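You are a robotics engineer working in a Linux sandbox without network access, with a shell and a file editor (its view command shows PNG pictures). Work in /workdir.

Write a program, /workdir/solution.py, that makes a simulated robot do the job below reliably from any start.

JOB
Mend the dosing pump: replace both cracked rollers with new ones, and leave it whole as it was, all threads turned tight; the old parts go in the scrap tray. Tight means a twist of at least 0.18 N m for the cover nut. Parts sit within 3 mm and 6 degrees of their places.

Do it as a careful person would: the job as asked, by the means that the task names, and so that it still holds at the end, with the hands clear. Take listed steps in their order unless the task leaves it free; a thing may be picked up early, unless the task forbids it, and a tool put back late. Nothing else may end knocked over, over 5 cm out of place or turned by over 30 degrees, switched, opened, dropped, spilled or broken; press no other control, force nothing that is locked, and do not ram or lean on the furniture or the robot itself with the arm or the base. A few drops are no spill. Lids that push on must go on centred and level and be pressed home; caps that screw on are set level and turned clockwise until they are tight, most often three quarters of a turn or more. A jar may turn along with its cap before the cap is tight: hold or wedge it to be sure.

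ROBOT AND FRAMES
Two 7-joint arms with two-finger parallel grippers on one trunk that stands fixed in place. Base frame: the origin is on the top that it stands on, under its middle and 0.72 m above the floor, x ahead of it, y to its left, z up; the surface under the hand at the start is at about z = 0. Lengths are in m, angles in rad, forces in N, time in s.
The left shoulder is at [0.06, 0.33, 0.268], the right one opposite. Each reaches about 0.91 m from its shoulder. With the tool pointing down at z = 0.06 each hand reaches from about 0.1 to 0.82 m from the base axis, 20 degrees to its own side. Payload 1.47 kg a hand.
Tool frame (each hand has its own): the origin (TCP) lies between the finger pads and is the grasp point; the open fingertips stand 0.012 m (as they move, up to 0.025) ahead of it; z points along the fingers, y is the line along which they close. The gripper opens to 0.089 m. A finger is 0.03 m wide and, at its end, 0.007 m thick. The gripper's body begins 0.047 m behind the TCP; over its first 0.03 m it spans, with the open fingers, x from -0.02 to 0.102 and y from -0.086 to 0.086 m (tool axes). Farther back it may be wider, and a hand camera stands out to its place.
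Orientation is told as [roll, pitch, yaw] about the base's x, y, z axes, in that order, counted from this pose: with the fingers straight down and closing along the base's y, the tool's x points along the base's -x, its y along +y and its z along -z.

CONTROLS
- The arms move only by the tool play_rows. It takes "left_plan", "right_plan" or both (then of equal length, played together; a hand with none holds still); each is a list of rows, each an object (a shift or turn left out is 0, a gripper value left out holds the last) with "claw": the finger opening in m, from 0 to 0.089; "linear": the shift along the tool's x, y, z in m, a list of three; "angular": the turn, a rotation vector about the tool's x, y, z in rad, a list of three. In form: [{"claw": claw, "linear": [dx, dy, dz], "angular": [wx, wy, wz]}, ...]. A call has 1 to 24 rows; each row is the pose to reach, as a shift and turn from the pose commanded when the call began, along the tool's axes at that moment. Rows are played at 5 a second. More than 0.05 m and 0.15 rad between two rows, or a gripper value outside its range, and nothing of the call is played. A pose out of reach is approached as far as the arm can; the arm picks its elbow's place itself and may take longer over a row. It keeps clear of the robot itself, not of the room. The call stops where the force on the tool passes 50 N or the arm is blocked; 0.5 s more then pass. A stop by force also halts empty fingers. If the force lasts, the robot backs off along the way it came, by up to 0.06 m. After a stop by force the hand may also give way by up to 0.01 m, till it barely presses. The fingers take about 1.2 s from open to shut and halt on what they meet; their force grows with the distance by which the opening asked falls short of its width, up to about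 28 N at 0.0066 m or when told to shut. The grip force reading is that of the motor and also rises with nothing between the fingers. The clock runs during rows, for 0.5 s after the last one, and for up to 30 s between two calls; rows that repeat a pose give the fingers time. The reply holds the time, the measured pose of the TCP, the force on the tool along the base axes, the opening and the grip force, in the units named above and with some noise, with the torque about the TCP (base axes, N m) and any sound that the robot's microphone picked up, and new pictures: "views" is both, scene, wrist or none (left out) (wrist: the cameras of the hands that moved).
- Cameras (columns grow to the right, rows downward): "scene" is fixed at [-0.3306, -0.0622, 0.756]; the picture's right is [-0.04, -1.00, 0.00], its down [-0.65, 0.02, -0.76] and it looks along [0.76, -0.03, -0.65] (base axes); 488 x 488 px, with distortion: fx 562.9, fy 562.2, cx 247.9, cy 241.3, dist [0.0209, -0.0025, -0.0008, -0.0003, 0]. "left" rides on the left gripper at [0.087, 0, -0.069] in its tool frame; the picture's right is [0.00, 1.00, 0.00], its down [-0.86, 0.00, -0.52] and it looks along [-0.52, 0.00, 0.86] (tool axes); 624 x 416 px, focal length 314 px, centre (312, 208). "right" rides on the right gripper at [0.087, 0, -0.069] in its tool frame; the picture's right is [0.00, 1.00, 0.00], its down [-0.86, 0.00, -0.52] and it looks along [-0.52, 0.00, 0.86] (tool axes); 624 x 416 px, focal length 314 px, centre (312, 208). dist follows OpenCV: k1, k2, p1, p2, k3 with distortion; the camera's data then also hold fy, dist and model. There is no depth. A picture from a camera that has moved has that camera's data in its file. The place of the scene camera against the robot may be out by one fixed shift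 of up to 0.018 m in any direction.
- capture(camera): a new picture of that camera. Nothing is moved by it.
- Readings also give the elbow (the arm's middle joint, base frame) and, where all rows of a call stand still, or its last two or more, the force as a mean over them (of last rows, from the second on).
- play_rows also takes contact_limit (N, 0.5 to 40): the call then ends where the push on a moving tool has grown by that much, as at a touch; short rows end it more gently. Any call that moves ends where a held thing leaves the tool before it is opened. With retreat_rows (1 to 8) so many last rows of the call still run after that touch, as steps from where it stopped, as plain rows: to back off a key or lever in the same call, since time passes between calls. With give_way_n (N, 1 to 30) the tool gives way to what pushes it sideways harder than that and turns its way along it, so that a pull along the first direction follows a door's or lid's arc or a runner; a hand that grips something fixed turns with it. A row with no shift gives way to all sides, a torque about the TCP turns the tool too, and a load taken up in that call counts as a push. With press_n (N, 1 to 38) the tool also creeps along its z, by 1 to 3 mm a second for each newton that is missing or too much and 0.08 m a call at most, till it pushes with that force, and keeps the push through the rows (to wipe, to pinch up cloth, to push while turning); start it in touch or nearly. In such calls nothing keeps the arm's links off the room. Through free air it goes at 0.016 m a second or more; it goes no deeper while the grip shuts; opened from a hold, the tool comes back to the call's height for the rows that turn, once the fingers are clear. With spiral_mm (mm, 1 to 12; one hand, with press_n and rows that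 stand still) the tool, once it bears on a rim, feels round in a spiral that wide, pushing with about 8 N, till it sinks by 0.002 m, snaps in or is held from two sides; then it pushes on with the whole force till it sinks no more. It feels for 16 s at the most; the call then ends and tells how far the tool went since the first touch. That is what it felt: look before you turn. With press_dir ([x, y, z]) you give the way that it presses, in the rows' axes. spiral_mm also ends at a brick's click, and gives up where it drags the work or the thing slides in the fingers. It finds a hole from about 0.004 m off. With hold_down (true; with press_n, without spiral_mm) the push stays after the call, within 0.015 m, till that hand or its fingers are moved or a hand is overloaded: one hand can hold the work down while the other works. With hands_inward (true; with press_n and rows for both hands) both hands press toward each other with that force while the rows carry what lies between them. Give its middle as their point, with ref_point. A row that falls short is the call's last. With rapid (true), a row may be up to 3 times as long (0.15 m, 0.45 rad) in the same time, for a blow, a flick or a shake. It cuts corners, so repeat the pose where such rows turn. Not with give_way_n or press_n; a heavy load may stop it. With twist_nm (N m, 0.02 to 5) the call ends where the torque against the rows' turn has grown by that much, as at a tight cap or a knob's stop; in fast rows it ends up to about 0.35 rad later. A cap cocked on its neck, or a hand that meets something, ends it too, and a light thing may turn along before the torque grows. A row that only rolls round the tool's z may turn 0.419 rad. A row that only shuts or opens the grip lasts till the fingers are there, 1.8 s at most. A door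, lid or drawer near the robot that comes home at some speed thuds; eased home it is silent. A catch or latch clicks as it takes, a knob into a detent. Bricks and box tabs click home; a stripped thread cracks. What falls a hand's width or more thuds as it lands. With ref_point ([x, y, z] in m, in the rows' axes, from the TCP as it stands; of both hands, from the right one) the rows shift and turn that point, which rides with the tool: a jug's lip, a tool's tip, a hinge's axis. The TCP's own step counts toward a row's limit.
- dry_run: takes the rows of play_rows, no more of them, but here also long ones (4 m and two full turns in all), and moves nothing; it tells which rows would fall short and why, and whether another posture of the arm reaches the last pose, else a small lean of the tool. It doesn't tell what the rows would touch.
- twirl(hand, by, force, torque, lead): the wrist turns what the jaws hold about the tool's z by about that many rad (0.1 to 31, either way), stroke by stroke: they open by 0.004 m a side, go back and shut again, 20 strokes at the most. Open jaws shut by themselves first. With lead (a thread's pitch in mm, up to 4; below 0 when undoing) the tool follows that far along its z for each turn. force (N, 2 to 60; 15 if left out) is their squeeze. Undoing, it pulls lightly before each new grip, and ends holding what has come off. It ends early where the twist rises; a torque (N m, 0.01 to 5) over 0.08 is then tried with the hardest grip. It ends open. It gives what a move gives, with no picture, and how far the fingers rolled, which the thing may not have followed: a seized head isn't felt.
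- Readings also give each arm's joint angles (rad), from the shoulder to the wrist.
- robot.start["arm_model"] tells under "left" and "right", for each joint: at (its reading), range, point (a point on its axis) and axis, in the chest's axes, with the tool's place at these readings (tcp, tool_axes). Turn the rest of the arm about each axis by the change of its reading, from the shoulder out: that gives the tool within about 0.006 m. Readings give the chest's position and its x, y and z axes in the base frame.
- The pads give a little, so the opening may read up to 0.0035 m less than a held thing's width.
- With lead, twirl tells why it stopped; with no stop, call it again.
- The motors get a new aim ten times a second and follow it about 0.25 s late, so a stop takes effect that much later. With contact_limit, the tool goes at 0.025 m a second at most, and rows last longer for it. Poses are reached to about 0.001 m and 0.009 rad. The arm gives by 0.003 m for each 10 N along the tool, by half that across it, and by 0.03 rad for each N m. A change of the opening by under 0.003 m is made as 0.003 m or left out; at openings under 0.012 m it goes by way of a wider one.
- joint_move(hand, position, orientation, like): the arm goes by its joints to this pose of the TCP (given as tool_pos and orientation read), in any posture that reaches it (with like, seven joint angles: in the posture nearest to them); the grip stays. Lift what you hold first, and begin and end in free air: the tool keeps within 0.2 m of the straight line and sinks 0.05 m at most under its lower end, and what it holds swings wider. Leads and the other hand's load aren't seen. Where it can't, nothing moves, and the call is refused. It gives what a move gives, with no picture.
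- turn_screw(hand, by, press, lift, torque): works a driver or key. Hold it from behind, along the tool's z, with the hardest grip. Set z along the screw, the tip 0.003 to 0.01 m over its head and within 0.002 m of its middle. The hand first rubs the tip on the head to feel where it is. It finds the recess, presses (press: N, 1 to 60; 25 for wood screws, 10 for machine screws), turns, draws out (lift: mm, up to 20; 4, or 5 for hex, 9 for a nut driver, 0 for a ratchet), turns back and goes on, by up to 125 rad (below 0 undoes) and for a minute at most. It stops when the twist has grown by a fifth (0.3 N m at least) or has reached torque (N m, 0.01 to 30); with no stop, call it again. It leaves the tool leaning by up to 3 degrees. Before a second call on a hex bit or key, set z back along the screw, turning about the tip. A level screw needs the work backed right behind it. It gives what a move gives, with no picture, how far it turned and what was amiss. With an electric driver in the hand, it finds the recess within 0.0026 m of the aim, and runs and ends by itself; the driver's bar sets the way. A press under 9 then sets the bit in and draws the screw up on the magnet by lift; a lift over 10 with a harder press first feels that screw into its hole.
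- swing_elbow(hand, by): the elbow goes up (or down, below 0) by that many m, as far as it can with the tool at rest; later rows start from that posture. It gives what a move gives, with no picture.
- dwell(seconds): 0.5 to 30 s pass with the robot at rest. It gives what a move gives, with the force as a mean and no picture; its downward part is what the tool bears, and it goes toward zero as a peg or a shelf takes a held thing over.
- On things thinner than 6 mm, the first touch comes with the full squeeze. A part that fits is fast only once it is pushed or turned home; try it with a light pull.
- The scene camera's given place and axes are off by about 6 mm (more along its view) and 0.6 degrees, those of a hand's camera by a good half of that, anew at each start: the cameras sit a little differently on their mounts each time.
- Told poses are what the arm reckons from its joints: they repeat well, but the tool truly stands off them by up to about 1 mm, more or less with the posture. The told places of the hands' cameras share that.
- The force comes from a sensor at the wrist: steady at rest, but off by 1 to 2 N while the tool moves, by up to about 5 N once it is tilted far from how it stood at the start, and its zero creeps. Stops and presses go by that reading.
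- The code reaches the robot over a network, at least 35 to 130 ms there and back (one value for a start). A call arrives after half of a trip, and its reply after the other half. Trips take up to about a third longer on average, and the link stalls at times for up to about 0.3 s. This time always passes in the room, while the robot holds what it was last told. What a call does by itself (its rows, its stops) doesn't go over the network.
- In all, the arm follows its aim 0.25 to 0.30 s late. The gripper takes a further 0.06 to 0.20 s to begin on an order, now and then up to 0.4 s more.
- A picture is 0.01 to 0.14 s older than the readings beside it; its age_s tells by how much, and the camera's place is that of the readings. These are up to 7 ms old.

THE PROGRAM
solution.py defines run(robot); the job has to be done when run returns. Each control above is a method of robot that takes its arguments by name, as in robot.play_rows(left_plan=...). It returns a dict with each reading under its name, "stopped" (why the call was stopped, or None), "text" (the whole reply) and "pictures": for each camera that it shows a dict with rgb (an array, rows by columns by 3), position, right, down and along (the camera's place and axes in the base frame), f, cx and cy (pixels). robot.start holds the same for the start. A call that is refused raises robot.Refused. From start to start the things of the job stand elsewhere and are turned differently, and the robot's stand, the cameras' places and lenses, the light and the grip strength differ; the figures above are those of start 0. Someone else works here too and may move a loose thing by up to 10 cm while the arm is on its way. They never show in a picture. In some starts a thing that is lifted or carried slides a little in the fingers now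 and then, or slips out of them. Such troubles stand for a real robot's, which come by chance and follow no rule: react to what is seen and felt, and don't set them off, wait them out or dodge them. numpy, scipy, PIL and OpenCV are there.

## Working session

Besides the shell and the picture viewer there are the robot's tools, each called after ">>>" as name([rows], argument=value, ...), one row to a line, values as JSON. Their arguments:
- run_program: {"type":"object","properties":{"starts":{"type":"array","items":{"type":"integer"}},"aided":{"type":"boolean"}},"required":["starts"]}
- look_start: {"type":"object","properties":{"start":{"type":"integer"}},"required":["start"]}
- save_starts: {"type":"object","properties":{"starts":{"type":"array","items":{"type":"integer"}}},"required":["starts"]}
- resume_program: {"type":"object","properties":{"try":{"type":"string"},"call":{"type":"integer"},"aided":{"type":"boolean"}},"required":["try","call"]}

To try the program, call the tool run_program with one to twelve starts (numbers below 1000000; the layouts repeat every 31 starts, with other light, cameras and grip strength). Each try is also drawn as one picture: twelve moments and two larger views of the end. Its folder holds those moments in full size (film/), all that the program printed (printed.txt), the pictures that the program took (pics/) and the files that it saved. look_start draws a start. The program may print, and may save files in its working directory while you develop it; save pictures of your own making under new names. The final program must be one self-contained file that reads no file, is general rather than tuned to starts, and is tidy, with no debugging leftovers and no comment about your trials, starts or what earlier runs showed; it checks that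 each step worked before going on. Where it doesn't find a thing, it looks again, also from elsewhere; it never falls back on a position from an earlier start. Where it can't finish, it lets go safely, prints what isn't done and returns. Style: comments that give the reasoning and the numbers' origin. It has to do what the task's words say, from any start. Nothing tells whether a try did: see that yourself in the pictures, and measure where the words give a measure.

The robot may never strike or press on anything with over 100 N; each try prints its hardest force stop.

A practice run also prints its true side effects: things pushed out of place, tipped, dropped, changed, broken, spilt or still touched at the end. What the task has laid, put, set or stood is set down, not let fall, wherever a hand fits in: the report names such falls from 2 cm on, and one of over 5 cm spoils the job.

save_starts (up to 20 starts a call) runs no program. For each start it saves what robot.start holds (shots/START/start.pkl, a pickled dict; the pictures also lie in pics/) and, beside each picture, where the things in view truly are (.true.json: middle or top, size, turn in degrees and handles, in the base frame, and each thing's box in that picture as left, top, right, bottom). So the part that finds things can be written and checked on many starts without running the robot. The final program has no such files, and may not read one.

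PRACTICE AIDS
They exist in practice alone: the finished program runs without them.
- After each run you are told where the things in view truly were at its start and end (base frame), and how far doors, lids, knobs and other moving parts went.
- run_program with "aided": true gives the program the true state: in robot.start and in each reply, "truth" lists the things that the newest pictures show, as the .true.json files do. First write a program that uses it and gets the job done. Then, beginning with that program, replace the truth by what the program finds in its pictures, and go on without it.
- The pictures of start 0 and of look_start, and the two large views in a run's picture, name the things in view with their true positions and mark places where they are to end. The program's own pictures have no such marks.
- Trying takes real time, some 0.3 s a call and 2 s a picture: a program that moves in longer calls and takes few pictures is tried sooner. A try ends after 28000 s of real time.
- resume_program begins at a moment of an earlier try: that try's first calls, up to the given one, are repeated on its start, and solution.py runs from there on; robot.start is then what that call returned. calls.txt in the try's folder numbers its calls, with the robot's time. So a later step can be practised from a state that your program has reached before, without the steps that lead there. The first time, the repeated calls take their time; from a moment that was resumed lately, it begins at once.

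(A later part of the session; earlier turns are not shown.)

```bash
cd /workdir && sed -n 1,400p dev/flow.py
```

```text
# ---------------------------------------------------------------- the hand among the things

HOVER = 0.045  # from this far short of a grip the camera sees the part clear of the fingers
LEAD = 0.001  # the pitch of the studs' thread
THREAD = 0.006  # how far a nut screws down from where it first sits on its stud
HUB = np.array([0.27, 0.0, 0.3])  # in front of the trunk either hand has room to turn


def heading(axes):
    return np.arctan2(axes[1, 0], axes[0, 0])


class Part:
    """A thing of the job. `seat` is its place in the pump.

    `where` is "pump", "bench" (standing on it), "astray" (known to lie anyhow else), "lost", "hand" or "tray".
    """

    def __init__(self, name, kind, top, yaw, where, seat=None, rise=0.0):
        self.name, self.kind, self.top, self.yaw, self.where = name, kind, np.array(top, float), yaw, where
        self.seat, self.seat_yaw = seat, yaw
        self.rise = rise  # how far it must rise from its seat to be 8 mm clear of its pin, shaft or stud
        # Of the last grip: the opening, its top's place and its axes in the tool frame, the hand's lean (pitch, roll)
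        # that has it most nearly upright, its heading less the hand's at that lean, whether the grip suits the pump,
        # and whether the part lay overturned before.
        self.width, self.offset, self.held_axes = kind.width, np.zeros(3), UPRIGHT
        self.lean, self.turn, self.true_grip, self.overturned = (0.0, 0.0), 0.0, False, False
        self.floor = None  # the height that it stands on, known while it is where the hand put it
        self.spot = None  # the room kept for it on the bench
        self.lie, self.in_vain = None, []  # how a search last found it, and where the fingers then did not
        self.missed = False  # whether a look from over the grip has failed to show it since it was last moved

    def stand(self, top, yaw):
        if not self.kind.round:  # its ends look alike; it has turned the lesser way
            self.yaw += wrap(2 * (yaw - self.yaw)) / 2
        self.top, self.where = top, "bench"

    @property
    def place(self):
        return self.lie.middle if self.where == "astray" else self.top

    def lose(self):
        """Neither camera nor fingers have found it where it was thought to be."""
        if self.where == "astray":
            self.in_vain.append(self.lie.middle)
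        self.where, self.missed = "lost", True

    def note_grip(self, pose, width):
        kind, axes = self.kind, turned(self.yaw)
        if self.where == "astray":  # of two like ends the top is the one that the hand can better turn upward
            lies = (self.lie, self.lie.upside_down())[:len(kind.ways_up)]
            lie = min(lies, key=lambda lie: best_lean(pose.axes.T @ lie.axes[:, 2])[1])
            self.top, axes = lie.points(np.zeros(3), kind), lie.axes
        self.width, self.offset, self.held_axes = width, pose.axes.T @ (self.top - pose.place), pose.axes.T @ axes
        self.offset[1] = self.held_axes[1, 2] * kind.height / 2  # the jaws centre it
        self.lean = (0.0, 0.0) if kind is OLD_ROLLER else best_lean(self.held_axes[:, 2])[0]  # scrap need not stand
        self.turn = heading(Pose(None, 0.0, *self.lean).axes @ self.held_axes)
        self.true_grip = self.where != "astray" and np.hypot(*self.lean) < 0.1
        self.where, self.in_vain, self.overturned = "hand", [], axes[2, 2] < np.cos(0.5)

    def held_points(self):
        return self.offset + self.kind.skin @ self.held_axes.T

    def solids(self):
        kind = self.kind
        if self.where in ("hand", "lost"):
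            return []
        if self.where == "astray":
            points = self.lie.points(kind.skin, kind)
            centre, size, angle = cv2.minAreaRect((points[:, :2] * 1000).astype(np.float32))
            return [Solid(at(np.array(centre) / 1000, points[:, 2].max()), np.radians(angle), np.array(size) / 2000)]
        if kind is TRAY:  # four walls, 3 mm thick
            axes, (a, b) = turned(self.yaw), kind.half
            return [Solid(self.top + axes @ [x, y, 0], self.yaw, half) for s in (-1, 1)
                    for x, y, half in ((s * (a - 0.002), 0, (0.002, b)), (0, s * (b - 0.002), (a, 0.002)))]
        solids = [Solid(self.top, self.yaw, kind.half, kind.radius if kind.round else 0)]
        return solids + ([Solid(self.top - [0, 0, kind.height], self.yaw, kind.base)] if kind.base else [])


# The leans (pitch, roll) at which neither camera nor palm touches the bench before the fingers do.
LEANS = [(pitch / 20, roll / 20) for pitch in range(-13, 21) for roll in range(-10, 11)]
UP_AT_LEAN = np.array([Pose(None, 0.0, *lean).axes[2] for lean in LEANS])


def best_lean(up):
    """The lean that has this direction of the tool frame most nearly upward, and the angle that is left."""
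    best = np.argmax(UP_AT_LEAN @ up)
    return LEANS[best], np.arccos(min(UP_AT_LEAN[best] @ up, 1))


def grip_pose(kind, top, yaw, pitch=0.0, shift=0.0):
    """The pose that grips a standing part `shift` off the fingers' middle; None if under 5 mm of it is held.

    The fingertips go to their usual depth, or less deep if a leaning finger's corner would touch the bench.
    """
    depth = min(TIP - kind.hold, kind.tall - 0.015 * abs(np.sin(pitch)) - 0.0015)
    if depth - shift * np.tan(pitch) < 0.005:
        return None
    return Pose(top + at(shift * unit(yaw), -depth), yaw, pitch).backed(TIP)


def any_grips(kind, lie):
    """Grips on a part that lies anyhow, as (width, [(pose, cost), ...]). The cheapest let a lean of the hand stand it up."""
    floor = lie.floor(kind)
    turns = [(spin, 0) for spin in range(0, 360, 15 if kind.round else 90)]
    # The cover's plate lets the fingers come from straight above only, and 13 mm down its handle.
    turns, tips = (turns, [0]) if kind.base else (turns + [(0, 90), (0, -90)], range(0, 360, 10))
    depths, grips = (0.008, 0.005, 0.002, -0.002)[bool(kind.base):], {}
    for (spin, sideways), tip in product(turns, tips):
        tool = Rot.from_euler("yxz", [tip, sideways, spin], degrees=True).as_matrix() @ UPRIGHT  # in the part's frame
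        lean = Pose.of(None, lie.axes @ tool)
        width = round(np.ptp(kind.shape @ tool[:, 1]), 3)
        if not (-0.65 <= lean.pitch <= 1.0 and abs(lean.roll) <= 0.5 and width < 0.065):
            continue
        release, left = min((best_lean(way * tool[2]) for way in kind.ways_up), key=lambda found: found[1])
        up, hand = Pose(None, 0.0, *release).axes[2], hand_points(width + 0.018)
        body = (kind.skin + [0, 0, kind.height / 2]) @ tool
        for shift, depth in product((0, -0.007, 0.007), depths):
            middle = np.array([shift, 0, TIP - depth])  # the part's, in the tool frame
            pose, bite = lean.moved_to(lie.middle - lean.axes @ middle), depth + abs(tool[2, 2]) * kind.height / 2
            if bite > 0.004 and (pose.place[2] + hand @ lean.axes[2]).min() > floor + 0.0012:
                # Let go up to 0.25 rad off the upright, or a few mm high, it still comes to stand.
                fall = max(((middle + body) @ up).min() - (hand @ up).min(), 0)
                cost = 0.06 * max(left - 0.25, 0) + 0.5 * fall + 0.3 * (abs(shift) + abs(width - kind.width))
                grips.setdefault(width, []).append((pose, cost - 2 * min(bite, 0.01)))
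    return sorted(grips.items(), key=lambda item: min(cost for _, cost in item[1]))


class Hand:
    """The working hand with its camera, and what it knows of the things round it."""

    def __init__(self, robot):
        self.robot, self.arm, self.other = robot, Arm(robot, "left"), Arm(robot, "right")
        self.pump = self.map = self.held = self.came_from = None
        self.parts, self.felt = [], []  # the latter: solids for what the hand has met unforeseen
        self.feet = [Foot(self.arm.shoulder), Foot(self.other.shoulder)]
        self.trunk = self.feet + [Solid((0, 0, 0.6), 0, (0.05, 0.05), 0.05)]  # the latter is the mast between them

    def look(self):
        arm, pose = self.arm, self.arm.pose
        picture = self.robot.capture(camera=arm.side)["pictures"][arm.side]
        if arm.gains is None:
            arm.gains = white_balance(picture)
        return View(picture, arm.gains, arm.mount, [pose.place + body @ pose.axes.T for body in finger_bodies(arm.width)])

    def solids(self, skip=None):
        pump = self.pump
        pieces = Pump.PIECES if pump else []
        fixed = [Solid(pump.point(side, v, top), pump.yaw, half) for u, v, *half, top in pieces for side in {u, -u}]
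        fixed += [foot.flange for foot in self.feet]
        return fixed + self.felt + [solid for part in self.parts if part is not skip for solid in part.solids()]

    def outside(self, opening):
        """Points on the hand and on its load, in the tool frame."""
        return np.vstack([hand_points(opening)] + ([self.held.held_points()] if self.held else []))

    def room(self, poses, outside, skip=None):
        """For each pose: how far, up to 4 cm, these points of the tool stay from known things, unknown things and the trunk."""
        points = np.array([pose.place + outside @ pose.axes.T for pose in poses])
        lowest = points[..., 2].min(0)
        return [np.min([thing.distance(points[:, lowest < thing.height + 0.04]).min(1, initial=0.04) for thing in things]
                       + [np.full(len(poses), 0.04)], axis=0)
                for things in (self.solids(skip), [self.map] if self.map else [], self.trunk)]

    def ease(self, poses):
        """For each pose: whether the arm may get there (a dry run has the last word), and how easily."""
        arm = self.arm
        wrists = np.abs([arm.wrist_for(pose) for pose in poses])
        stretch = np.array([np.linalg.norm(arm.within_reach(pose).place - pose.place) for pose in poses])
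        # The robot keeps the flange 0.2 m from the arm's own shoulder axis and 0.12 m from the other's.
        flanges = np.array([pose.backed(0.12).place[:2] for pose in poses])
        own, foreign = (np.linalg.norm(flanges - shoulder, axis=1) for shoulder in (arm.shoulder, self.other.shoulder))
        # Wrist and camera stand out 0.11 m from the fingers' line.
        wall = self.pump.from_wall(np.array([[pose.place, pose.backed(0.25).place] for pose in poses])).min(1)
        leans = np.array([np.hypot(pose.pitch, pose.roll) for pose in poses])
        return ((wall > 0.11) & (stretch < 0.012) & (own > 0.16) & (foreign > 0.1),
                0.4 * np.minimum(own, 0.23) + 0.4 * np.minimum(foreign, 0.14) - stretch - 0.02 * leans
                - 0.0005 * wrists - 0.03 * np.maximum(wrists - 2.4, 0))

    def map_slack(self, part):
        """The map errs on the safe side by 2 cm, and by more where a part is seen to lie in what it takes for a thing."""
        return 0.02 - (min(self.map.distance(at(part.place, 0)), 0) if part and part is not self.held else 0)

    def ranked(self, choices, opening, part=None, least=0.0015):
        """Of (pose, cost) pairs at a part the poses that touch nothing: first the roomy, upright and easy to reach."""
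        choices = [(pose, cost) for pose, cost in choices if pose]
        if not choices:
            return []
        poses, costs = zip(*choices)
        (known, unknown, trunk), (possible, score) = self.room(poses, self.outside(opening), part), self.ease(poses)
        score += (np.minimum(known, 0.015) + 0.5 * np.minimum(unknown, 0.035) + 0.3 * np.minimum(trunk, 0.02)
                  + np.minimum(trunk, 0.003))
        possible &= (known > least) & (unknown > -self.map_slack(part)) & (trunk > -0.008)
        return [poses[k] for k in np.argsort(np.array(costs) - score) if possible[k]]

    def margins(self, part, poses, width, opening):
        """For grips on a part that lies anyhow: the least of the room round the hand, the play and the pads' overlap."""
        kind, lie, hand = part.kind, part.lie, hand_points(opening)
        spine = lie.middle + np.linspace(-1, 1, 13)[:, None] * (lie.axes @ kind.spine)
        local = np.array([(spine - pose.place) @ pose.axes for pose in poses])
        overlap = np.minimum(TIP - local[..., 2], 0.015 - np.abs(local[..., 0])).max(1)
        play = (opening - width) / 2 - np.abs(local[..., 1].mean(1))
        over_floor = np.array([pose.place[2] + (hand @ pose.axes[2]).min() for pose in poses]) - lie.floor(kind)
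        known, unknown, trunk = self.room(poses, hand, part)
        least = np.min([overlap, play, known, unknown + self.map_slack(part), over_floor + 0.001, trunk], axis=0)
        return np.where(self.ease(poses)[0], least, -1)

    def tight_grips(self, part, poses, width, opening):
        """Grips with 1.5 mm of margin or more, the roomiest first, made from these by small changes that gain room.

        In a wide opening the part lies next to one finger, which sweeps it to the middle as the jaws shut.
        """
        lie, dice = part.lie, np.random.default_rng(0)

        def changed(pose, size):
            spin, tip, *shift = size * dice.normal(0, [0.2 * part.kind.round, 0.2, 0.005, 0.003, 0.005])
            turn = (Rot.from_rotvec(spin * lie.axes[:, 2]) * Rot.from_rotvec(tip * pose.axes[:, 1])).as_matrix()
            return Pose.of(lie.middle + turn @ (pose.place - lie.middle + pose.axes @ shift), turn @ pose.axes)

        aside = (opening - width) / 2 - 0.003
        poses = [poses[k] for k in dice.integers(len(poses), size=800)]
        poses = [changed(pose.moved_to(pose.place + dice.choice([-aside, aside]) * pose.axes[:, 1]), 0.5) for pose in poses]
        margins = self.margins(part, poses, width, opening)
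        for size, kept in zip(np.geomspace(0.8, 0.1, 18), np.geomspace(100, 15, 18).astype(int)):
            broods = [[poses[k]] + [changed(poses[k], size) for _ in range(300 // kept)] for k in np.argsort(-margins)[:kept]]
            margins = self.margins(part, sum(broods, []), width, opening).reshape(kept, -1)
            poses, margins = [brood[k] for brood, k in zip(broods, margins.argmax(1))], margins.max(1)
        return [poses[k] for k in np.argsort(-margins) if margins[k] > 0.0015]

    def level_leg(self, start, end, least, outside):
        """The stops of a level way between two poses, at the lowest height from `least` up that leaves 2 cm of room."""
        arm = self.arm
        for height in least + np.arange(0, 0.4, 0.015):
            first, last = (arm.within_reach(pose.at_height(height)) for pose in (start, end))
            poses = arm.path([first, last], 0.015, 0.15)[len(arm.path([first], 0.015, 0.15)) - 1:]
            if np.min(self.room(poses, outside)[:2]) > 0.02:
                return [first, first, last, last]  # the arm lags and would cut a corner, so each is given twice
        return None

    def routes(self, goal):
        """Ways to a pose as lists of stops: up, across and down."""
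        arm, here = self.arm, self.arm.aimed
        outside = self.outside(arm.width)[::3]
        wrists = (np.clip(arm.wrist, -WRIST_END, WRIST_END), arm.wrist_for(goal))
        # A way round leads farther from the trunk, where the hand has room to turn; out of a corner it leads back as it came.
        middle = (here.place + goal.place) / 2
        detours = [[], [arm.with_wrist(middle + [0.07, 0, 0], np.mean(wrists))], [here.moved_to(HUB), goal.moved_to(HUB)]]
        detours += [[self.came_from]] if self.came_from else []
        detours += [[arm.with_wrist(place, wrist) for wrist in wrists] for place in (HUB, middle + [0.14, 0, 0])]
        for detour in detours:
            if self.pump and any(self.pump.from_wall(pose.place) < 0.15 for pose in detour):
                continue
            ends, least = [here] + detour + [goal], [here.place[2]] + [0.06] * len(detour) + [goal.place[2]]
            legs = [self.level_leg(ends[k], ends[k + 1], max(least[k:k + 2]), outside) for k in range(len(ends) - 1)]
            if all(legs):
                yield sum(legs, []) + [goal]

    def ways(self, poses, back):
        """(pose, stops) for the ways to `back` short of these poses that pass a dry run."""
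        sample = poses[:15] + poses[15::1 + len(poses) // 40]  # the best are much alike
        # A pose that the first way does not end at is most likely out of reach; only the best get a second chance.
        for chosen, patient, trials in ((sample, False, 80), (poses[:3], True, 18)):
            for pose in chosen:
                for stops in self.routes(pose.backed(back)) if trials > 0 else []:
                    trials -= 1
                    all_the_way, gets_there = self.arm.trial(stops + [pose])
                    if all_the_way:
                        yield pose, stops
                    if all_the_way or not (gets_there or patient):
                        break

    def find_way(self, poses, back):
        for pose, stops in self.ways(poses, back):
            with suppress(NoWay):  # if the dry run has passed by a hair, the next pose gets its ways from here
                if self.go(stops):
                    raise Failure("the %s arm was stopped on its way" % self.arm.side)
                if np.linalg.norm(stops[-4].place - stops[-3].place) > 0.05:
                    self.came_from = stops[-4]
                return pose
        raise NoWay("the %s arm has no way there" % self.arm.side)

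    def approach(self, poses, back, opening=None):
        """Goes to `back` short of the first of these poses that the arm can get to, and returns that pose."""
        arm = self.arm
        if not poses:
            raise NoWay("there is no room for the %s hand" % arm.side)
        if opening and abs(opening - arm.width) > 0.002:  # a dry run reckons with the opening as it is
            arm.grip(opening)
        arm.mend_posture()
        try:
            return self.find_way(poses, back)
        except NoWay:
            if abs(arm.joints[2]) < 0.4:
                raise
        # In a corner the elbow has no room to rise. In the open it has, and with the elbow up more can be reached.
        self.find_way([arm.with_wrist(HUB, wrist) for wrist in (0, 1.5, -1.5)], 0)
        arm.mend_posture(0)
        return self.find_way(poses, back)

    def withdraw(self):
        """Takes the hand up, clear of the work."""
        arm = self.arm
        self.approach([arm.within_reach(arm.aimed.at_height(max(arm.aim[2], HUB[2]))), arm.with_wrist(HUB, 0)], 0)

    def go(self, stops, **options):
        stopped = self.arm.follow(stops, **options)
        self.check_load()
        return stopped

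    def check_load(self):
        """The jaws are told to shut, so they close in when the part is gone."""
        part = self.held
        if part and self.arm.width < part.width - 0.005:
            self.held, part.where, part.missed = None, "lost", False
            part.top, part.yaw = at(self.arm.aim, part.kind.tall), self.arm.pose.yaw + part.turn
            raise Failure("the %s slipped out of the fingers" % part.name)

    def lower(self, pose, force, slack=0.004):
        """Goes to the pose until something is touched; returns how far short of it the hand is."""
        for limit in (force, force + 2):  # the reading swings by 2 N in motion, so an early stop is tried once more
            stopped = self.go([pose], step=0.005, contact_limit=limit)
            short = (pose.place - self.arm.pose.place) @ pose.axes[:, 2]
            if not stopped or short < slack:
                break
        return short

    def back_off(self, distance, **options):
        return self.go([self.arm.aimed.backed(distance)], **options)

    def lower_round(self, part, pose):
        """Takes the open fingers down on both sides of a part."""
        if self.lower(pose, 4) > 0.004:
            self.back_off(HOVER, step=0.015)
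            if part.where != "pump":
                part.lose()
            raise Failure("something is in the way of the fingers at the " + part.name)

    def close_on(self, part, width=None):
        width = width or part.kind.width
        closed = self.arm.grip(0)
        if abs(closed - width) > 0.0035:  # the pads give by that much
            self.arm.grip(max(closed, width) + 0.012)
            self.back_off(HOVER, step=0.015)
            part.lose()
            raise Failure("the fingers closed to %.1f mm, which is not the %s" % (closed * 1000, part.name))
        part.note_grip(self.arm.pose, width)
        self.held = part

    def let_go(self, where):
        part, pose = self.held, self.arm.pose
        self.held, part.where, part.missed = None, where, False
        part.top, part.yaw = pose.place + pose.axes @ part.offset, pose.yaw + part.turn
        self.arm.grip(part.width + 0.013)
        self.back_off(HOVER, step=0.015)

    def park(self, arm):
        """Takes a hand far from the line of the mat, but not toward the wall."""
        pump = self.pump
        lane = np.array([pump.point(u, 0, 0)[:2] for u in np.arange(-0.4, 0.11, 0.05)])
        places = [arm.shoulder + reach * unit(angle) for reach in (0.26, 0.32, 0.38) for angle in np.radians(range(-45, 46, 10))]
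        places.sort(key=lambda p: 9 * max(0.13 - pump.from_wall(p), 0) - np.linalg.norm(lane - p, axis=1).min())
        # The right shoulder bulges toward the work unless it is flipped; that swing needs room behind.
        flip = arm.side == "right" and pump.local(arm.shoulder)[1] < 0.1
        for place in places[:4]:
            try:
                arm.mend_posture()
                arm.follow([arm.within_reach(Pose(at(arm.aim, 0.43), arm.aimed.yaw)),
                            arm.with_wrist(at(place, 0.43), np.clip(arm.wrist, -2.2, 2.2))], step=0.045)
                if flip:
                    arm.repose(at(place, 0.43), flipped=True)
                if not flip or abs(arm.joints[2]) > 2:
                    return
            except (Failure, self.robot.Refused):
                continue
        print("The %s arm could not be put quite out of the way." % arm.side)

    def change_hands(self):
        with suppress(NoWay):
            self.withdraw()
        self.park(self.arm)
        self.arm, self.other, self.came_from = self.other, self.arm, None
        self.arm.mend_posture()


# ---------------------------------------------------------------- getting to know the bench

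class Surveyor(Hand):
    """Finds the things of the job, and finds them again."""

    def __init__(self, robot):
        super().__init__(robot)
        self.tray = None
        self.views = []
        self.main_arm = self.arm

    def look_down_on(self, place, height=0.36):
        """A picture from nearly straight over a place, or from as near to that as trunk and reach let the hand come."""
        arm, pump = self.arm, self.pump
```

```bash
cd /workdir && sed -n 400,760p dev/flow.py
```

```text
        arm, pump = self.arm, self.pump
        if pump and pump.from_wall(place) < 0.2:  # the leaning wrist needs that much
            place = pump.point(pump.local(place)[0], Pump.WALL - 0.2, 0)
        away = np.array([max(place[0], 0.23), place[1]]) - arm.shoulder
        place = at(arm.shoulder + away * max(0.28 / np.linalg.norm(away), 1), height)
        poses = [arm.within_reach(Pose(place, yaw, 0.45)) for yaw in (0, 0.5, -0.5, 1.0, np.pi)]
        self.approach([pose for pose in poses if abs(arm.wrist_for(pose)) < 3.0], 0, None if self.held else 0.04)
        return self.look()

    def look_closely(self, part, place):
        """Up to three close pictures of a place, from sides at least 0.5 rad apart and with nothing in front of it."""
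        # The place comes to lie a little over the picture's middle, clear of the fingers.
        camera, sight = np.array([0.087, 0, -0.069]), np.array([-0.42, 0, 0.907])
        views, sides = [], []
        for _ in range(3):
            choices = []
            for yaw, pitch, extra in product(np.radians(range(0, 360, 20)), (0, 0.45, 0.9), (0, 0.07)):
                pose, distance = Pose(place, yaw, pitch), 0.17 + part.kind.radius + extra
                side = -pose.axes @ sight
                if all(side @ other < np.cos(0.5) for other in sides):
                    hidden = self.clearance(place + np.arange(0.02, 0.2, 0.01)[:, None] * side, part).min() < 0.005
                    pose = pose.moved_to(place - pose.axes @ camera + distance * side)
                    choices.append((pose, 0.1 * extra + 0.02 * hidden + 0.001 * abs(self.arm.wrist_for(pose) - self.arm.wrist)))
            try:
                sides.append(-self.approach(self.ranked(choices, 0.04, least=0.012), 0, 0.04).axes @ sight)
            except NoWay:
                break
            views.append(self.look())
        return views

    def looks(self, places, height=0.36):
        """Pictures from over those of the places that the hand can get to, one by one."""
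        for place in places:
            try:
                yield self.look_down_on(place, height)
            except NoWay:
                continue

    def find_pump(self, lookouts):
        self.go([Pose(at(self.arm.aim, max(self.arm.aim[2], 0.38)), self.arm.aimed.yaw)])
        self.views = []
        for view in self.looks(lookouts, 0.38):
            self.views.append(view)
            pump = spot_pump(view)
            facing = pump.facing(self.views) if pump else 0
            if abs(facing) > 0.3:
                self.pump = Pump(pump.place, pump.yaw + np.pi * (facing < 0))
                return
        raise Failure("the pump is not to be seen")

    def measure_pump(self):
        """Looks at the pump closely from opposite sides, which gives its place and the camera's true mount."""
        views, aside = [], at(unit(self.other.bearing(self.pump.place)), 0)
        for turns in ((1, 0.5, 1.5), (-1, -0.5, -1.5), (0, 2), (2, 0)):
            poses = [Pose(self.pump.point(0, 0, 0.19) + shift * aside, self.pump.yaw + turn * np.pi / 2)
                     for shift in (0, 0.04) for turn in turns]
            try:
                self.approach([pose for pose in poses if abs(self.arm.wrist_for(pose)) < WRIST_END], 0, 0.045)
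            except NoWay:
                continue
            views.append(self.look())
            if len(views) >= 2:
                pump, mount, share = fit_pump(views, self.pump, np.zeros(6), 1.0, (20, 10, 5, 3, 3))
                if share > 0.55:
                    self.pump, self.arm.mount = Pump(pump.place, pump.yaw + np.pi * (pump.facing(views) < 0)), mount
                    return
        raise Failure("the pump's place could not be measured")

    def list_parts(self):
        """The closed pump's parts, at the heights of this model."""
        pump = self.pump

        def part(name, kind, u, v, top, rise, turn=0.0):
            self.parts.append(Part(name, kind, pump.point(u, v, top), pump.yaw + turn, "pump", pump.point(u, v, top), rise))
            return self.parts[-1]

        self.nuts = [part("nut", NUT, side * Pump.STUD, 0, 0.127, 0.020) for side in (-1, 1)]
        self.cover = part("cover", COVER, 0, 0, 0.125, 0.082, np.pi / 2)
        self.cap = part("rotor cap", CAP, 0, Pump.ROTOR, 0.101, 0.020)
        self.bar = part("rotor bar", BAR, 0, Pump.ROTOR, 0.087, 0.027)
        self.old_rollers = [part("cracked roller", OLD_ROLLER, side * Pump.PIN, Pump.ROTOR, 0.077, 0.041) for side in (-1, 1)]

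    def loose(self, views, kind, skip=None):
        """Sightings on the bench, best first, that are neither a known thing, nor print, nor twice the same."""
        taken = [solid for solid in self.solids(skip) if solid.top[2] > 0.04] + self.trunk
        taken += [solid for part in self.parts if part is not skip and part.kind is kind for solid in part.solids()]
        found = []
        for seen in sorted((seen for view in views for seen in sightings(view, kind, skip and skip.floor)),
                           key=lambda seen: -seen.share):
            if (all(solid.beside(seen.top) > 0.002 for solid in taken)
                    and all(np.linalg.norm(seen.top - other.top) > max(0.015, kind.radius) for other in found)
                    and (self.map is None or self.map.look_up(self.map.in_clutter, seen.top) < 0.025)):
                found.append(seen)
        return found

    def survey(self):
        """Finds the tray and the new rollers, and maps the free bench."""
        for view in self.views:
            view.set_mount(self.arm.mount)
        lookouts = [(0.02, -0.02), (-0.3, -0.02), (-0.12, -0.12), (0.05, 0.15), (-0.45, 0.05), (0.08, -0.17), (-0.15, 0.1),
                    (-0.35, -0.15)]
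        pump_parts = self.parts
        for count, view in enumerate(self.looks([self.pump.point(u, v, 0) for u, v in lookouts])):
            self.views.append(view)
            if count == 0:
                continue
            self.map, self.parts = None, pump_parts
            trays = self.loose(self.views, TRAY)[:1]
            known = self.solids() + self.trunk + [Solid(seen.top, seen.yaw, TRAY.half) for seen in trays]
            self.map = BenchMap(self.views, known, self.pump)
            rollers = self.loose(self.views, NEW_ROLLER)[:2]
            if trays and len(rollers) == 2:
                self.tray = Part("scrap tray", TRAY, trays[0].top, trays[0].yaw, "bench")
                self.new_rollers = [Part("new roller", NEW_ROLLER, seen.top, self.pump.yaw, "bench", old.seat, old.rise)
                                    for seen, old in zip(rollers, self.old_rollers)]
                self.parts = pump_parts + [self.tray] + self.new_rollers
                spots = self.free_spots(self.cover)
                if spots:  # the largest part has the first choice
                    self.cover.spot = Solid(at(spots[0][0], COVER.tall), spots[0][1], COVER.base)
                    return
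        raise Failure("there is no room on the bench for the cover" if self.tray else
                      "the scrap tray and two new rollers were not all found")

    def free_spots(self, part):
        """(place, heading, cost) on the bare bench with room for a part and the fingers; roomy and near to the pump first."""
        kind, bench = part.kind, self.map
        kept = [other.spot for other in self.parts if other is not part and other.spot and other.where == "pump"]
        things = self.solids(part) + kept + [Solid(self.tray.top, self.tray.yaw, TRAY.half)]
        gaps = np.min([solid.beside(bench.cells) for solid in things] + [-bench.in_unknown], axis=0)
        trunk = np.min([solid.beside(bench.cells) for solid in self.trunk], axis=0)
        # An arm folds to 0.2 m and, lifting, stretches to 0.69 m; the bench ends 0.37 m before the pump.
        strain = np.max([np.abs(np.linalg.norm(bench.cells[..., :2] - arm.shoulder, axis=2) - 0.445)
                         for arm in (self.arm, self.main_arm)], axis=0)
        handy = (strain < 0.215) & (trunk > 0.09) & (np.abs(self.pump.local(bench.cells)[..., 1]) < 0.26)
        cramped = np.maximum(0.13 - trunk, 0) + np.maximum(0.15 - bench.cells[..., 0], 0) + np.maximum(strain - 0.16, 0)
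        way = np.linalg.norm(bench.cells[..., :2] - self.pump.place, axis=2) + 3 * cramped
        yaws, costs = np.radians([0] if kind.round else range(0, 180, 15)), []
        for yaw in yaws:
            foot = Solid(np.zeros(3), yaw, kind.base or kind.half, kind.radius if kind.round else 0)
            gap, room, even_room, from_trunk = (bench.least_under(image, foot)
                                                for image in (gaps, bench.room, bench.even_room, trunk))
            # On the mat's edge a small part would lean; the cover does so by 1.4 degrees only.
            cost = way + (0.2 if kind is COVER else 0.8) * (even_room < 0.007) + 10 * np.maximum(0.045 - gap, 0)
            costs.append(np.where(handy & (gap > 0.012) & (room > 0) & (from_trunk > 0.02), cost, np.inf))
        costs, spots = np.dstack(costs), []
        for _ in range(20):
            cell = np.unravel_index(np.argmin(costs), costs.shape)[:2]
            spots += [(bench.cells[cell], yaws[k], costs[cell][k]) for k in np.argsort(costs[cell]) if costs[cell][k] < np.inf]
            costs[np.linalg.norm(bench.cells - bench.cells[cell], axis=2) < 0.035] = np.inf
        return spots

    def recognise(self, part, view):
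        """Takes the part's place from the picture, if that shows it standing within the 10 cm that it may be moved, or so."""
        near = [seen for seen in self.loose([view], part.kind, part) if np.linalg.norm(seen.top - part.top) < 0.13]
        if not near:  # its patch may run into a neighbour's, or a lean spoil some of its outline
            near = [seen for seen in [settle(view, part.kind, part.top, part.yaw)] if seen.share > 0.6]
        if near:
            seen = min(near, key=lambda seen: np.linalg.norm(seen.top - part.top))
            if np.linalg.norm(seen.top - part.top) > 0.008:
                part.floor = None
            part.stand(seen.top, seen.yaw)
        return bool(near)

    def clearance(self, points, part):
        """How far points are from the bench and from the known things other than this part."""
        return np.min([solid.distance(points) for solid in self.solids(part) + self.trunk] + [points[..., 2] - MAT / 2], axis=0)

    def resting(self, part, ray, axes):
        """How a part that is turned this way comes to rest when it is let down along a ray (points, downward)."""
        kind, lie = part.kind, Lie(np.zeros(3), axes)
        sunk = -lie.points(kind.skin, kind)[:, 2].min()
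        return Lie(ray[np.argmax(np.append(self.clearance(ray - [0, 0, sunk], part)[:-1], 0) <= 0)], axes)

    @staticmethod
    def doubt(part, place):
        """What speaks against a find, in merit: few things get farther than 15 cm, and the fingers may have been there."""
        return (2 * max(np.linalg.norm(place[:2] - part.top[:2]) - 0.15, 0)
                + 0.3 * sum(np.linalg.norm(place - other) < 0.02 for other in part.in_vain))

    def suspects(self, part, view):
        """Where a picture from above shows something like the part, as (merit, place, ray to it), the likeliest first."""
        kind, examination, found = part.kind, Examination([view], part.kind), []
        twins = [other.place for other in self.parts if other is not part and other.kind is kind and other.solids()]
        standing = [view.project(seen.top) for seen in self.loose([view], kind, part)]
        for pixel in standing + list(peaks(patches(view, kind, view.place[2] - 0.04), 0.2)[:60]):
            ray = view.on_plane(pixel, np.arange(0.17, 0.004, -0.001)[:, None])  # nothing rests higher than a perched cover
            place = self.resting(part, ray, np.eye(3)).middle
            if (place[2] < ray[0, 2] and np.linalg.norm(place - view.place) < 0.6
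                    and (self.pump.owns(place) or np.linalg.norm(place[:2] - part.top[:2]) < 0.06)
                    and self.map.look_up(self.map.in_clutter, place) < 0.03
                    and all(np.linalg.norm(place[:2] - top[:2]) > 1.2 * kind.radius for top in twins)):
                starts = [self.resting(part, ray, axes) for axes in attitudes(kind)]
                found.append((examination.best(starts, 4 if kind.round else 8).merit - self.doubt(part, place), place, ray))
        return sorted(found, key=lambda suspect: -suspect[0])

    def examine(self, part, views, ray):
        """How the part lies, by close pictures, if it is somewhere on this ray."""
        kind, examination, free = part.kind, Examination(views, part.kind), self.clearance(ray, part)
        likely = sum(view.at_points(patches(view, kind, 0.17 + kind.radius), ray) for view in views)
        middle = ray[np.argmax(likely - 20 * np.maximum(free - kind.tall, 0) - 9 * (free < 0))]  # not in the air, not in a thing
        starts = [self.resting(part, ray, axes) for axes in attitudes(kind)]
        starts += [examination.nestled(Lie(middle, axes)) for axes in attitudes(kind)]
        if np.linalg.norm(ray - part.seat, axis=1).min() < 0.03:
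            starts.append(Lie(part.seat - [0, 0, kind.height / 2], turned(part.seat_yaw)))
        return examination.top_up(examination.best(starts, 8 if kind.round else 12))

    def lookouts(self, place):
        """Pictures from over a place, first with the camera over it and then the hand, and from all along the bench."""
        yield from self.looks([place + [0.09, 0, 0], place], 0.3)
        along = ((-0.15, 0), (0.08, 0), (-0.35, 0), (-0.15, -0.17), (-0.15, 0.15), (0.08, 0.18), (0.08, -0.17))
        yield from self.looks([self.pump.point(u, v, 0) for u, v in along])

    def search(self, part):
        """Finds a part wherever and however it lies.

        A part in clear sight has a merit of 1.35 or more, one half hidden about 1.1, and look-alikes mostly less than 1.
        So a doubtful find counts only when a few more pictures have shown nothing better.
        """
        part.where, part.floor, tried, far_views, best = "lost", None, [], [], Lie(None, None)
        for count, view in enumerate(self.lookouts(part.top)):
            far_views.append(view)
            fresh = ((place, ray) for merit, place, ray in self.suspects(part, view)
                     if merit > max(best.merit - 0.3, 0.7) and all(np.linalg.norm(place - other) > 0.02 for other in tried))
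            for place, ray in islice(fresh, 3):
                views = self.look_closely(part, place)
                tried += [place] * bool(views)
                if len(views) < 2:
                    views += [far for far in far_views if far.in_sight(place)][-3:] or [view]
                lie = self.examine(part, views, ray)
                merit = lie.merit - self.doubt(part, lie.middle) - 0.6 * (len(views) < 2)  # one picture flatters
                best = max(best, lie._replace(merit=merit), key=lambda lie: lie.merit)
                if best.merit > 1.3:
                    break
            if best.merit > max(1.3 - 0.1 * count, 1.0):
                break
        if best.merit < 0.85:
            raise Failure("the %s is not to be seen" % part.name)
        self.note_lie(part, best)

    @staticmethod
    def note_lie(part, lie):
        """Tells from its lie whether a part is in its seat, stands on the bench or is astray."""
        kind, lowest = part.kind, lie.points(part.kind.skin, part.kind)[:, 2].min()
        # Its height is what the pictures tell least well, but it cannot hover over the bench or be sunk in it.
        if lowest < 0.008:
            lie = lie._replace(middle=lie.middle + [0, 0, np.clip(lowest, 0, MAT + 0.002) - lowest])
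        if kind.round:  # the grips count from a level x axis
            lie = lie._replace(axes=Rot.from_euler("xz", [lie.tilt, heading(lie.axes[:, 2:]) + np.pi / 2]).as_matrix())
        elif lie.axes[:2, 0] @ unit(part.yaw) < 0:
            lie = lie._replace(axes=lie.axes * [-1, -1, 1])
        part.lie, part.where, top = lie, "astray", lie.points(np.zeros(3), kind)
        off = top - part.seat - [0, 0, np.clip(top[2] - part.seat[2], 0, THREAD) * (kind is NUT)]
        askew = 0 if kind.round else abs(np.sin(heading(lie.axes) - part.seat_yaw))
        if lie.tilt < 0.15 and np.linalg.norm(off) < 0.0035 and askew < 0.15:
            part.top, part.yaw, part.where = top - off, part.seat_yaw, "pump"
        elif lie.tilt < 0.12 and lowest < MAT + 0.002 and not part.missed:
            part.stand(at(top, kind.tall + MAT / 2), heading(lie.axes))

    def find_tray(self):
        """Looks for the tray anew; what is in it has gone along."""
        tray = self.tray
        top, yaw = tray.top, tray.yaw
        if not any(self.recognise(tray, view) for view in self.lookouts(top)):
            raise Failure("the scrap tray is not to be seen")
        for part in self.parts:
            if part.where == "tray":
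                part.top = tray.top + turned(tray.yaw - yaw) @ (part.top - top)

    def shows(self, part, top, yaw):
        """Whether a new picture shows the part within 4 mm of that place."""
        seen = settle(self.look(), part.kind, top, yaw)
        return seen.share > 0.4 and np.linalg.norm(seen.top - top) < 0.004


# ---------------------------------------------------------------- the job

class Mechanic(Surveyor):
    """The steps of the job."""

    # -------- taking and laying down

    def seat_poses(self, part, lift=0.0):
        """Grips at a part's seat. The fingers close across the rotor, where the pump has room for them."""
        if part.kind is NUT:
            poses = [self.arm.with_wrist(part.seat, wrist) for wrist in (0, 0.8, -0.8, 1.6, -1.6, 2.3, -2.3)]
        elif part is self.held and not part.kind.round:
            poses = [Pose(part.seat, part.seat_yaw - part.turn + turn) for turn in ((0, np.pi) if part.kind is BAR else (0,))]
        else:
            poses = sorted((Pose(part.seat, part.seat_yaw + turn) for turn in (0, np.pi)),
                           key=lambda pose: abs(self.arm.wrist_for(pose)))
        offset = part.offset if part is self.held else [0, 0, part.kind.hold]
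        return [pose.moved_to(part.seat + [0, 0, lift] - pose.axes @ offset) for pose in poses]

    def take_out(self, part):
        """Takes a part that is not screwed on straight up out of the pump."""
        pose = self.approach(self.seat_poses(part), HOVER, part.kind.width + 0.013)
        self.lower_round(part, pose)
        self.close_on(part)
        if self.back_off(part.rise, step=0.005, contact_limit=25):  # the cap pops at under 10 N
            self.go([pose], step=0.005, contact_limit=5)
            self.let_go("pump")
            raise Failure("the %s does not come off" % part.name)

    def hover_over(self, part):
        """Goes to HOVER short of the best grip on a part that stands on the bench, and returns that grip's pose.

        A round part in a corner is gripped with a lean and little play; any other as it was in the pump.
        """
        kind = part.kind
        if kind.round:
            leans = [(0.0, 0.0)] + [(pitch, shift) for pitch in (-0.35, -0.55, 0.5, 0.9) for shift in (0.0, -0.007, 0.007)]
            choices = [(grip_pose(kind, part.top, yaw, pitch, shift), 0.3 * abs(shift))
                       for yaw in np.radians(range(0, 360, 10)) for pitch, shift in leans]
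        else:
            choices = [(grip_pose(kind, part.top, part.yaw + turn), -0.01 * np.cos(turn + part.turn)) for turn in (0, np.pi)]
        return self.open_over(part, choices, kind.width)

    def open_over(self, part, choices, width):
        """Goes to HOVER short of the best of these grips with 9 mm of play for each finger, or else with 4 mm."""
        try:
            return self.approach(self.ranked(choices, width + 0.018, part), HOVER, width + 0.018)
        except NoWay:
            return self.approach(self.ranked(choices, width + 0.008, part), HOVER, width + 0.008)

    def pick_up(self, part):
        """Takes a part from the bench. It may be moved at any time, so it is looked at from above and between the fingers."""
        for _ in range(6):
            pose = self.hover_over(part)
            top, yaw, view = part.top, part.yaw, self.look()
            if not self.recognise(part, view):
                break
            if np.linalg.norm(part.top - top) < 0.008 and abs(part.yaw - yaw) < 0.2:
                pose = pose._replace(place=pose.place + part.top - top, yaw=pose.yaw + part.yaw - yaw)
                self.go([pose.backed(0.03)], step=0.01)
                self.lower_round(part, pose)
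                if self.shows(part, part.top, part.yaw):
                    self.close_on(part)
                    # With its foot on the mat's edge a small part leans by up to 20 degrees, and stays so in the fingers.
                    if part.floor is None and part.kind is not COVER and 0.12 < mat_share(view, part.kind, part.top) < 0.6:
                        part.true_grip = False
                    self.back_off(0.02, step=0.007)
                    return
                self.back_off(HOVER, step=0.015)
        part.lose()

    def lift_out(self, part, pose, width):
        """Grips a part from HOVER short of this pose, and lifts it clear of any pin or stud that it may have caught on.

        It goes straight up or, in a corner, at the slant that leaves the most room.
        """
        self.lower_round(part, pose)
        self.close_on(part, width)
        slants = [np.zeros(2)] + [slope * unit(np.radians(angle)) for slope in (0.25, 0.5, 0.8) for angle in range(0, 360, 20)]
        ways = [[pose.moved_to(pose.place + rise * at(slant, 1)) for rise in np.linspace(0.008, max(part.rise, HOVER), 5)]
                for slant in slants]
        room = [np.minimum(np.min(self.room(way, self.outside(width))[::2], axis=0), 0.008) for way in ways]
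        way = ways[np.argmax(np.min(room, axis=1) + np.mean(room, axis=1) - 0.004 * np.linalg.norm(slants, axis=1))]
        if self.go(way[-1:], step=0.005, contact_limit=15):
            self.lower(pose, 5)
            self.let_go("lost")
            raise Failure("the %s is stuck" % part.name)
```

```bash
cd /workdir && sed -n 760,1100p dev/flow.py; cat dev/lim.py dev/drop.py
```

```text
            raise Failure("the %s is stuck" % part.name)

    def gather(self, part):
        """Takes a part that lies anyhow."""
        for width, choices in any_grips(part.kind, part.lie):
            with suppress(NoWay):
                return self.lift_out(part, self.open_over(part, choices, width), width)
        raise NoWay("no grip on the %s has room" % part.name)

    def make_room(self, part):
        """Lays the nearest loose part elsewhere, if it stands within the room that a finger needs."""
        outline = np.vstack([solid.corners() for solid in part.solids()])
        gaps = {other: min(solid.beside(outline).min() for solid in other.solids())
                for other in self.parts if other is not part and other is not self.tray and other.where == "bench"}
        if min(gaps.values(), default=1) > 0.03:
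            raise NoWay("nothing loose is in the way of the " + part.name)
        other = min(gaps, key=gaps.get)
        self.pick_up(other)
        self.empty_hand()

    def prise_out(self, part):
        """Takes a part from a tight corner."""
        kind = part.kind
        if part.where == "bench":
            if not all(self.recognise(part, view) for view in self.looks([part.top + [0.09, 0, 0]], 0.3)):
                return part.lose()
            part.lie, part.where = Lie(part.top - [0, 0, kind.height / 2], turned(part.yaw)), "astray"
        for (width, choices), play in product(any_grips(kind, part.lie), (0.008, 0.045)):
            opening = min(width + play, 0.089)
            with suppress(NoWay):
                poses = self.tight_grips(part, [pose for pose, _ in choices], width, opening)
                self.approach([pose.backed(0.15) for pose in poses], 0)  # up there the fingers have room to open
                return self.lift_out(part, self.approach(poses, HOVER, opening), width)
        raise NoWay("no grip on the %s has room" % part.name)

    def seize(self, part):
        """Takes a part that is neither in its seat nor lost, by the gentlest means that gets at it."""
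        for means in (self.pick_up if part.where == "bench" else self.gather, self.make_room, self.prise_out):
            with suppress(NoWay):
                return means(part)
        raise NoWay("the fingers cannot get at the " + part.name)

    def fetch(self, part):
        """Has the other hand bring a part that the working hand cannot get at."""
        self.change_hands()
        try:
            for _ in range(4):
                if part.where in ("bench", "astray", "lost"):
                    self.next_step(part)(part)
        finally:
            self.empty_hand()
            self.change_hands()

    def next_step(self, part):
        """The step from wherever the part is toward having it in the fingers or, from there, upright on the bench."""
        return {"pump": self.unscrew if part.kind is NUT else self.take_out, "bench": self.seize, "astray": self.seize,
                "lost": self.search, "hand": self.lay_aside}[part.where]

    def advance(self, part):
        try:
            self.next_step(part)(part)
        except NoWay:
            if part.where not in ("bench", "astray"):
                raise
            self.fetch(part)

    def set_down(self, pose, where):
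        """Lowers the held part from over the pose until it stands, and lets go."""
        part = self.held
        # The pose is for the bench itself; on the mat the part stands 3 mm sooner, having slid perhaps 10 mm sooner.
        self.lower(pose.moved_to(pose.place - [0, 0, 0.005]), 3, 0.010)
        short = self.arm.pose.place[2] - pose.place[2]
        if not -0.004 < short < 0.016:
            self.felt.append(Solid(at(pose.place, max(short, 0.01)), 0, (0.015, 0.015)))
            self.back_off(0.03)
            raise Failure("the %s does not come to stand where it should" % part.name)
        self.let_go(where)

    def standing_pose(self, place, yaw):
        """The pose that has the held part as upright as it can be, with it or a finger touching down at that place."""
        part = self.held
        pose = Pose(place, yaw, *part.lean)
        middle = pose.axes @ (part.offset - part.held_axes[:, 2] * part.kind.tall / 2)
        return pose.moved_to(place - at(middle, (self.outside(self.arm.width) @ pose.axes[2]).min()))

    def set_down_at(self, places, opening, back):
        """Goes to `back` short of the best of these (place, yaw, cost) for the held part, and returns that pose."""
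        poses = [(self.standing_pose(place, yaw), cost) for place, yaw, cost in places]
        choices = [(pose, cost + 0.001 * abs(self.arm.wrist_for(pose) - self.arm.wrist)) for pose, cost in poses]
        return self.approach(self.ranked(choices, opening, self.held), back)

    def lay_aside(self, part):
        places = [(spot, yaw, 0.05 * cost) for spot, along, cost in self.free_spots(part)
                  for yaw in (np.radians(range(0, 360, 20)) if part.kind.round else along - part.turn + np.array([0, np.pi]))]
        if not places:
            raise Failure("there is no room on the bench for the " + part.name)
        self.set_down(self.set_down_at(places, self.arm.width + 0.016, 0.025), "bench")
        part.floor = MAT * (part.top[2] - part.kind.tall > MAT / 2)
        if not part.true_grip:  # its place in the fingers told no height
            part.top[2], part.floor = part.kind.tall + MAT / 2, None
        if part.overturned:  # stood up, it may have toppled again or be upside down
            part.where = "lost"

    def empty_hand(self):
        """Lays down what the hand still holds: on a free spot or, failing that, on whatever is right under it."""
        try:
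            if self.held:
                self.lay_aside(self.held)
        except (Failure, self.robot.Refused):
            if self.held:
                self.lower(self.arm.aimed.at_height(0.02), 3)
                self.let_go("lost")

    def scrap(self, part):
        """Sets an old roller down in the tray, whose floor is 4 mm thick."""
        tray = self.tray
        for _ in range(4):
            places = [(tray.top + turned(tray.yaw) @ [x, y, 0.004 - TRAY.tall], yaw, 0.01 * np.hypot(x, y))
                      for x in np.linspace(-0.045, 0.045, 5) for y in np.linspace(-0.03, 0.03, 3)
                      for yaw in np.radians(range(0, 360, 30))]
            pose = self.set_down_at(places, self.arm.width + 0.013, 0.11)
            seen = settle(self.look(), TRAY, tray.top, tray.yaw, (8, 4, 3))
            if seen.share > 0.45 and np.linalg.norm(seen.top - tray.top) < 0.006:
                self.go([pose.backed(0.035)])
                self.set_down(pose, "tray")
                return self.check_scrapped(part)
            self.find_tray()
        raise Failure("the scrap tray is never where it was last seen")

    def in_tray(self, part):
        tray = self.tray
        return Solid(tray.top, tray.yaw, TRAY.half).beside(part.place) < 0 and part.place[2] < tray.top[2] + 0.005

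    def check_scrapped(self, part):
        """Makes sure, if need be from other sides, that the roller has stayed in the tray."""
        if not self.shows(part, part.top, part.yaw):
            self.search(part)
            if not self.in_tray(part):
                raise Failure("the %s is not in the scrap tray" % part.name)
            part.top, part.where = at(part.place, 0.031), "tray"

    # -------- putting in

    def check_grip(self, part):
        """A part that has slid in the fingers would miss its pin; in a true grip it is seen within 1.5 mm."""
        pose = self.arm.pose
        top = pose.place + pose.axes @ part.offset
        seen = settle(self.look(), part.kind, top, pose.yaw + part.turn, (12, 6, 3))
        if seen.share > 0.6 and np.linalg.norm(seen.top - top) > 0.0035:
            raise Failure("the %s has slid in the fingers" % part.name)

    def put_in(self, part):
        """Lowers the held part onto its pins, shaft or studs, down to its seat; a nut to where its thread begins."""
        lift = THREAD * (part.kind is NUT)
        pose = self.approach(self.seat_poses(part, lift), part.rise)
        self.check_grip(part)
        self.arm.heard = ""
        short = self.lower(pose.backed(-0.002), 4, 0.005) - 0.002
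        for _ in range(2):
            if short > 0.0025:  # it stands on a tip; the chamfers lead in from 1.5 mm, a spiral from 4 mm
                self.arm.press(6, 5, spiral_mm=4)
                self.check_load()
                short = self.arm.pose.place[2] - pose.place[2]
        # On a tip a part stands 6 mm high or more; in its seat it may seem 3 mm high if the mat was misjudged.
        if short > 0.0045 or (part.kind is CAP and not self.snap()):
            self.go([pose.backed(part.rise)], step=0.005)
            raise Failure("the %s does not go home" % part.name)
        self.let_go("pump")
        self.check_seat(part, lift)

    def snap(self):
        """Presses ever harder until the snap is heard."""
        for force in (12, 18, 24):
            self.arm.press(force, 8)
            self.check_load()
            if "snap" in self.arm.heard:
                return True
        return False

    def check_seat(self, part, lift=0.0):
        """Makes sure, if need be from other sides, that the part has stayed where it was let go."""
        part.top, part.yaw = part.seat + [0, 0, lift], part.seat_yaw
        if not self.shows(part, part.top, part.yaw):
            self.search(part)
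            if part.where != "pump":
                raise Failure("the %s is not in its seat" % part.name)

    # -------- the nuts

    def reach_for(self, nut):
        """Takes the open fingers to a nut on its stud. Returns the wrist's angles at the clockwise and the other end."""
        self.lower_round(nut, self.approach(self.seat_poses(nut, nut.top[2] - nut.seat[2]), HOVER, NUT.width + 0.012))
        ends = [self.arm.wrist - self.arm.free_roll(way) for way in (1, -1)]
        if ends[1] - ends[0] < 1.0:
            raise Failure("the hand has no room to turn at the nut")
        return ends

    def regrip(self, nut, wrist):
        """Opens by 4 mm a side, rolls back to that wrist angle and shuts again."""
        if self.held:
            self.held, nut.where = None, "pump"
            self.arm.grip(NUT.width + 0.008)
        self.arm.roll(self.arm.wrist - wrist)
        self.close_on(nut)

    def screw(self, nut, angle, **options):
        nut.top[2] -= self.arm.roll(angle, LEAD, **options) * LEAD / (2 * np.pi)

    def unscrew(self, nut):
        clockwise, anticlockwise = self.reach_for(nut)
        for _ in range(80):
            self.regrip(nut, clockwise)
            self.screw(nut, self.arm.wrist - anticlockwise)
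            risen = nut.top[2] - nut.seat[2]
            if risen > THREAD + 0.0002:
                here = self.arm.aimed
                if not self.back_off(0.004, step=0.001, contact_limit=5):
                    self.back_off(nut.rise, step=0.005)
                    return
                self.go([here])
            if risen > 2 * THREAD:
                break
        self.let_go("pump")
        nut.top = nut.seat + [0, 0, THREAD / 2]
        raise Failure("the nut does not come off")

    def wind_up(self, nut, end, zero, twists):
        """Turns on in steps, noting the twist after each, until the nut is tight, the stroke ends or nothing bears.

        Tight is the 0.18 N m asked for and three times a reading's noise, thrice over. The pads let the nut
        slip at 0.3 to 0.45 N m, so with a weak grip ten steps of slipping over 0.23 N m have to do.
        """
        idle = 0
        for _ in range(int((self.arm.wrist - end) / 0.15)):
            self.screw(nut, 0.15)
            twists.append(self.arm.read("ft_torque")[2] - zero)
            over = lambda least: sum(twist > least for twist in twists)
            if over(0.28) >= 3 or (over(0.23) >= 3 and over(0.15) >= 10):
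                return True
            idle = 0 if twists[-1] > 0.1 else idle + 1
            if idle > 7:
                break
        return False

    def tighten(self, nut):
        clockwise, anticlockwise = self.reach_for(nut)
        zero, twists = np.mean([self.robot.dwell(seconds=0.5)[self.arm.side + "_ft_torque"][2] for _ in range(3)]), []
        for _ in range(80):
            self.regrip(nut, anticlockwise)
            bears = max(twists[-3:], default=0) > 0.1
            if not bears:
                self.screw(nut, self.arm.wrist - clockwise, twist_nm=0.1)
            if (bears or self.arm.reply["stopped"]) and self.wind_up(nut, clockwise, zero, twists):
                self.let_go("pump")
                return self.check_seat(nut)
            if nut.top[2] < nut.seat[2] - 0.002:
                break
        self.let_go("pump")
        nut.top = nut.seat + [0, 0, THREAD / 2]
        raise Failure("the nut turns without getting tight")

    # -------- whole steps

    def remove(self, part):
        for _ in range(14):
            self.advance(part)
            if part.where == "bench":
                return
        raise Failure("the %s cannot be laid away" % part.name)

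    def discard(self, part):
        for _ in range(14):
            if part.where == "hand":
                return self.scrap(part)
            try:
                self.advance(part)
            except NoWay:  # one that has fallen into a corner of the tray may as well stay there
                if not self.in_tray(part):
                    raise
                part.top, part.where = at(part.place, 0.031), "tray"
                return None
        raise Failure("the %s cannot be gripped" % part.name)

    def fit(self, part):
        for _ in range(14):
            if part.where == "hand" and part.true_grip:
                part.true_grip = False  # if this fails, the next try begins with a new grip
                self.put_in(part)
                return self.tighten(part) if part.kind is NUT else None
            self.advance(part)
        raise Failure("the %s cannot be gripped from above" % part.name)

    def attempt(self, step, *arguments):
        """Does a step, and again from the state that it was left in if it fails."""
        for left in range(4, -1, -1):
            try:
                return step(*arguments)
            except (Failure, self.robot.Refused) as why:
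                if not left:
                    raise
                print("Trying again:", why)

    def prepare(self):
        """The left hand, which starts over the work, does the job unless a nut lies beyond its reach."""
        side = self.arm.aim[1]
        self.attempt(self.find_pump, [(0.25, side), (0.25, side - 0.15), (0.4, side - 0.1), (0.3, side + 0.2), (0.5, side + 0.1)])
        if max(np.linalg.norm(top[:2] - self.arm.shoulder) for _, top, _ in self.pump.marks()) > 0.69:
            self.change_hands()
            self.main_arm = self.arm
            self.attempt(self.find_pump, [self.pump.point(u, v, 0) for u, v in ((-0.03, -0.02), (0.05, 0), (-0.1, 0.05))])
        else:
            self.park(self.other)
        self.attempt(self.measure_pump)
        self.list_parts()
        self.survey()
        return ([(self.remove, part) for part in self.nuts + [self.cover, self.cap, self.bar]]
                + [(self.discard, part) for part in self.old_rollers]
                + [(self.fit, part) for part in self.new_rollers + [self.bar, self.cap, self.cover] + self.nuts])

    def leave(self):
        self.empty_hand()
        self.withdraw()


def run(robot):
    mechanic, steps = Mechanic(robot), None
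    try:
        steps = mechanic.prepare()
        while steps:
            mechanic.attempt(*steps[0])
            del steps[0]
        print("The pump is mended.")
    except (Failure, robot.Refused) as why:
        print("Stopped:", why)
        print("Not done:", ", ".join("%s %s" % (step.__name__, part.name) for step, part in steps) if steps else "the whole job")
    try:
        mechanic.leave()
    except (Failure, robot.Refused) as why:
        print("The hand could not be taken clear:", why)
GUARD_N,GUARD_S=1000,1900
GUARD_N,GUARD_S=1300,1700
def DROP(part,n,rnd): return n<=2 and rnd.random()<0.2
```

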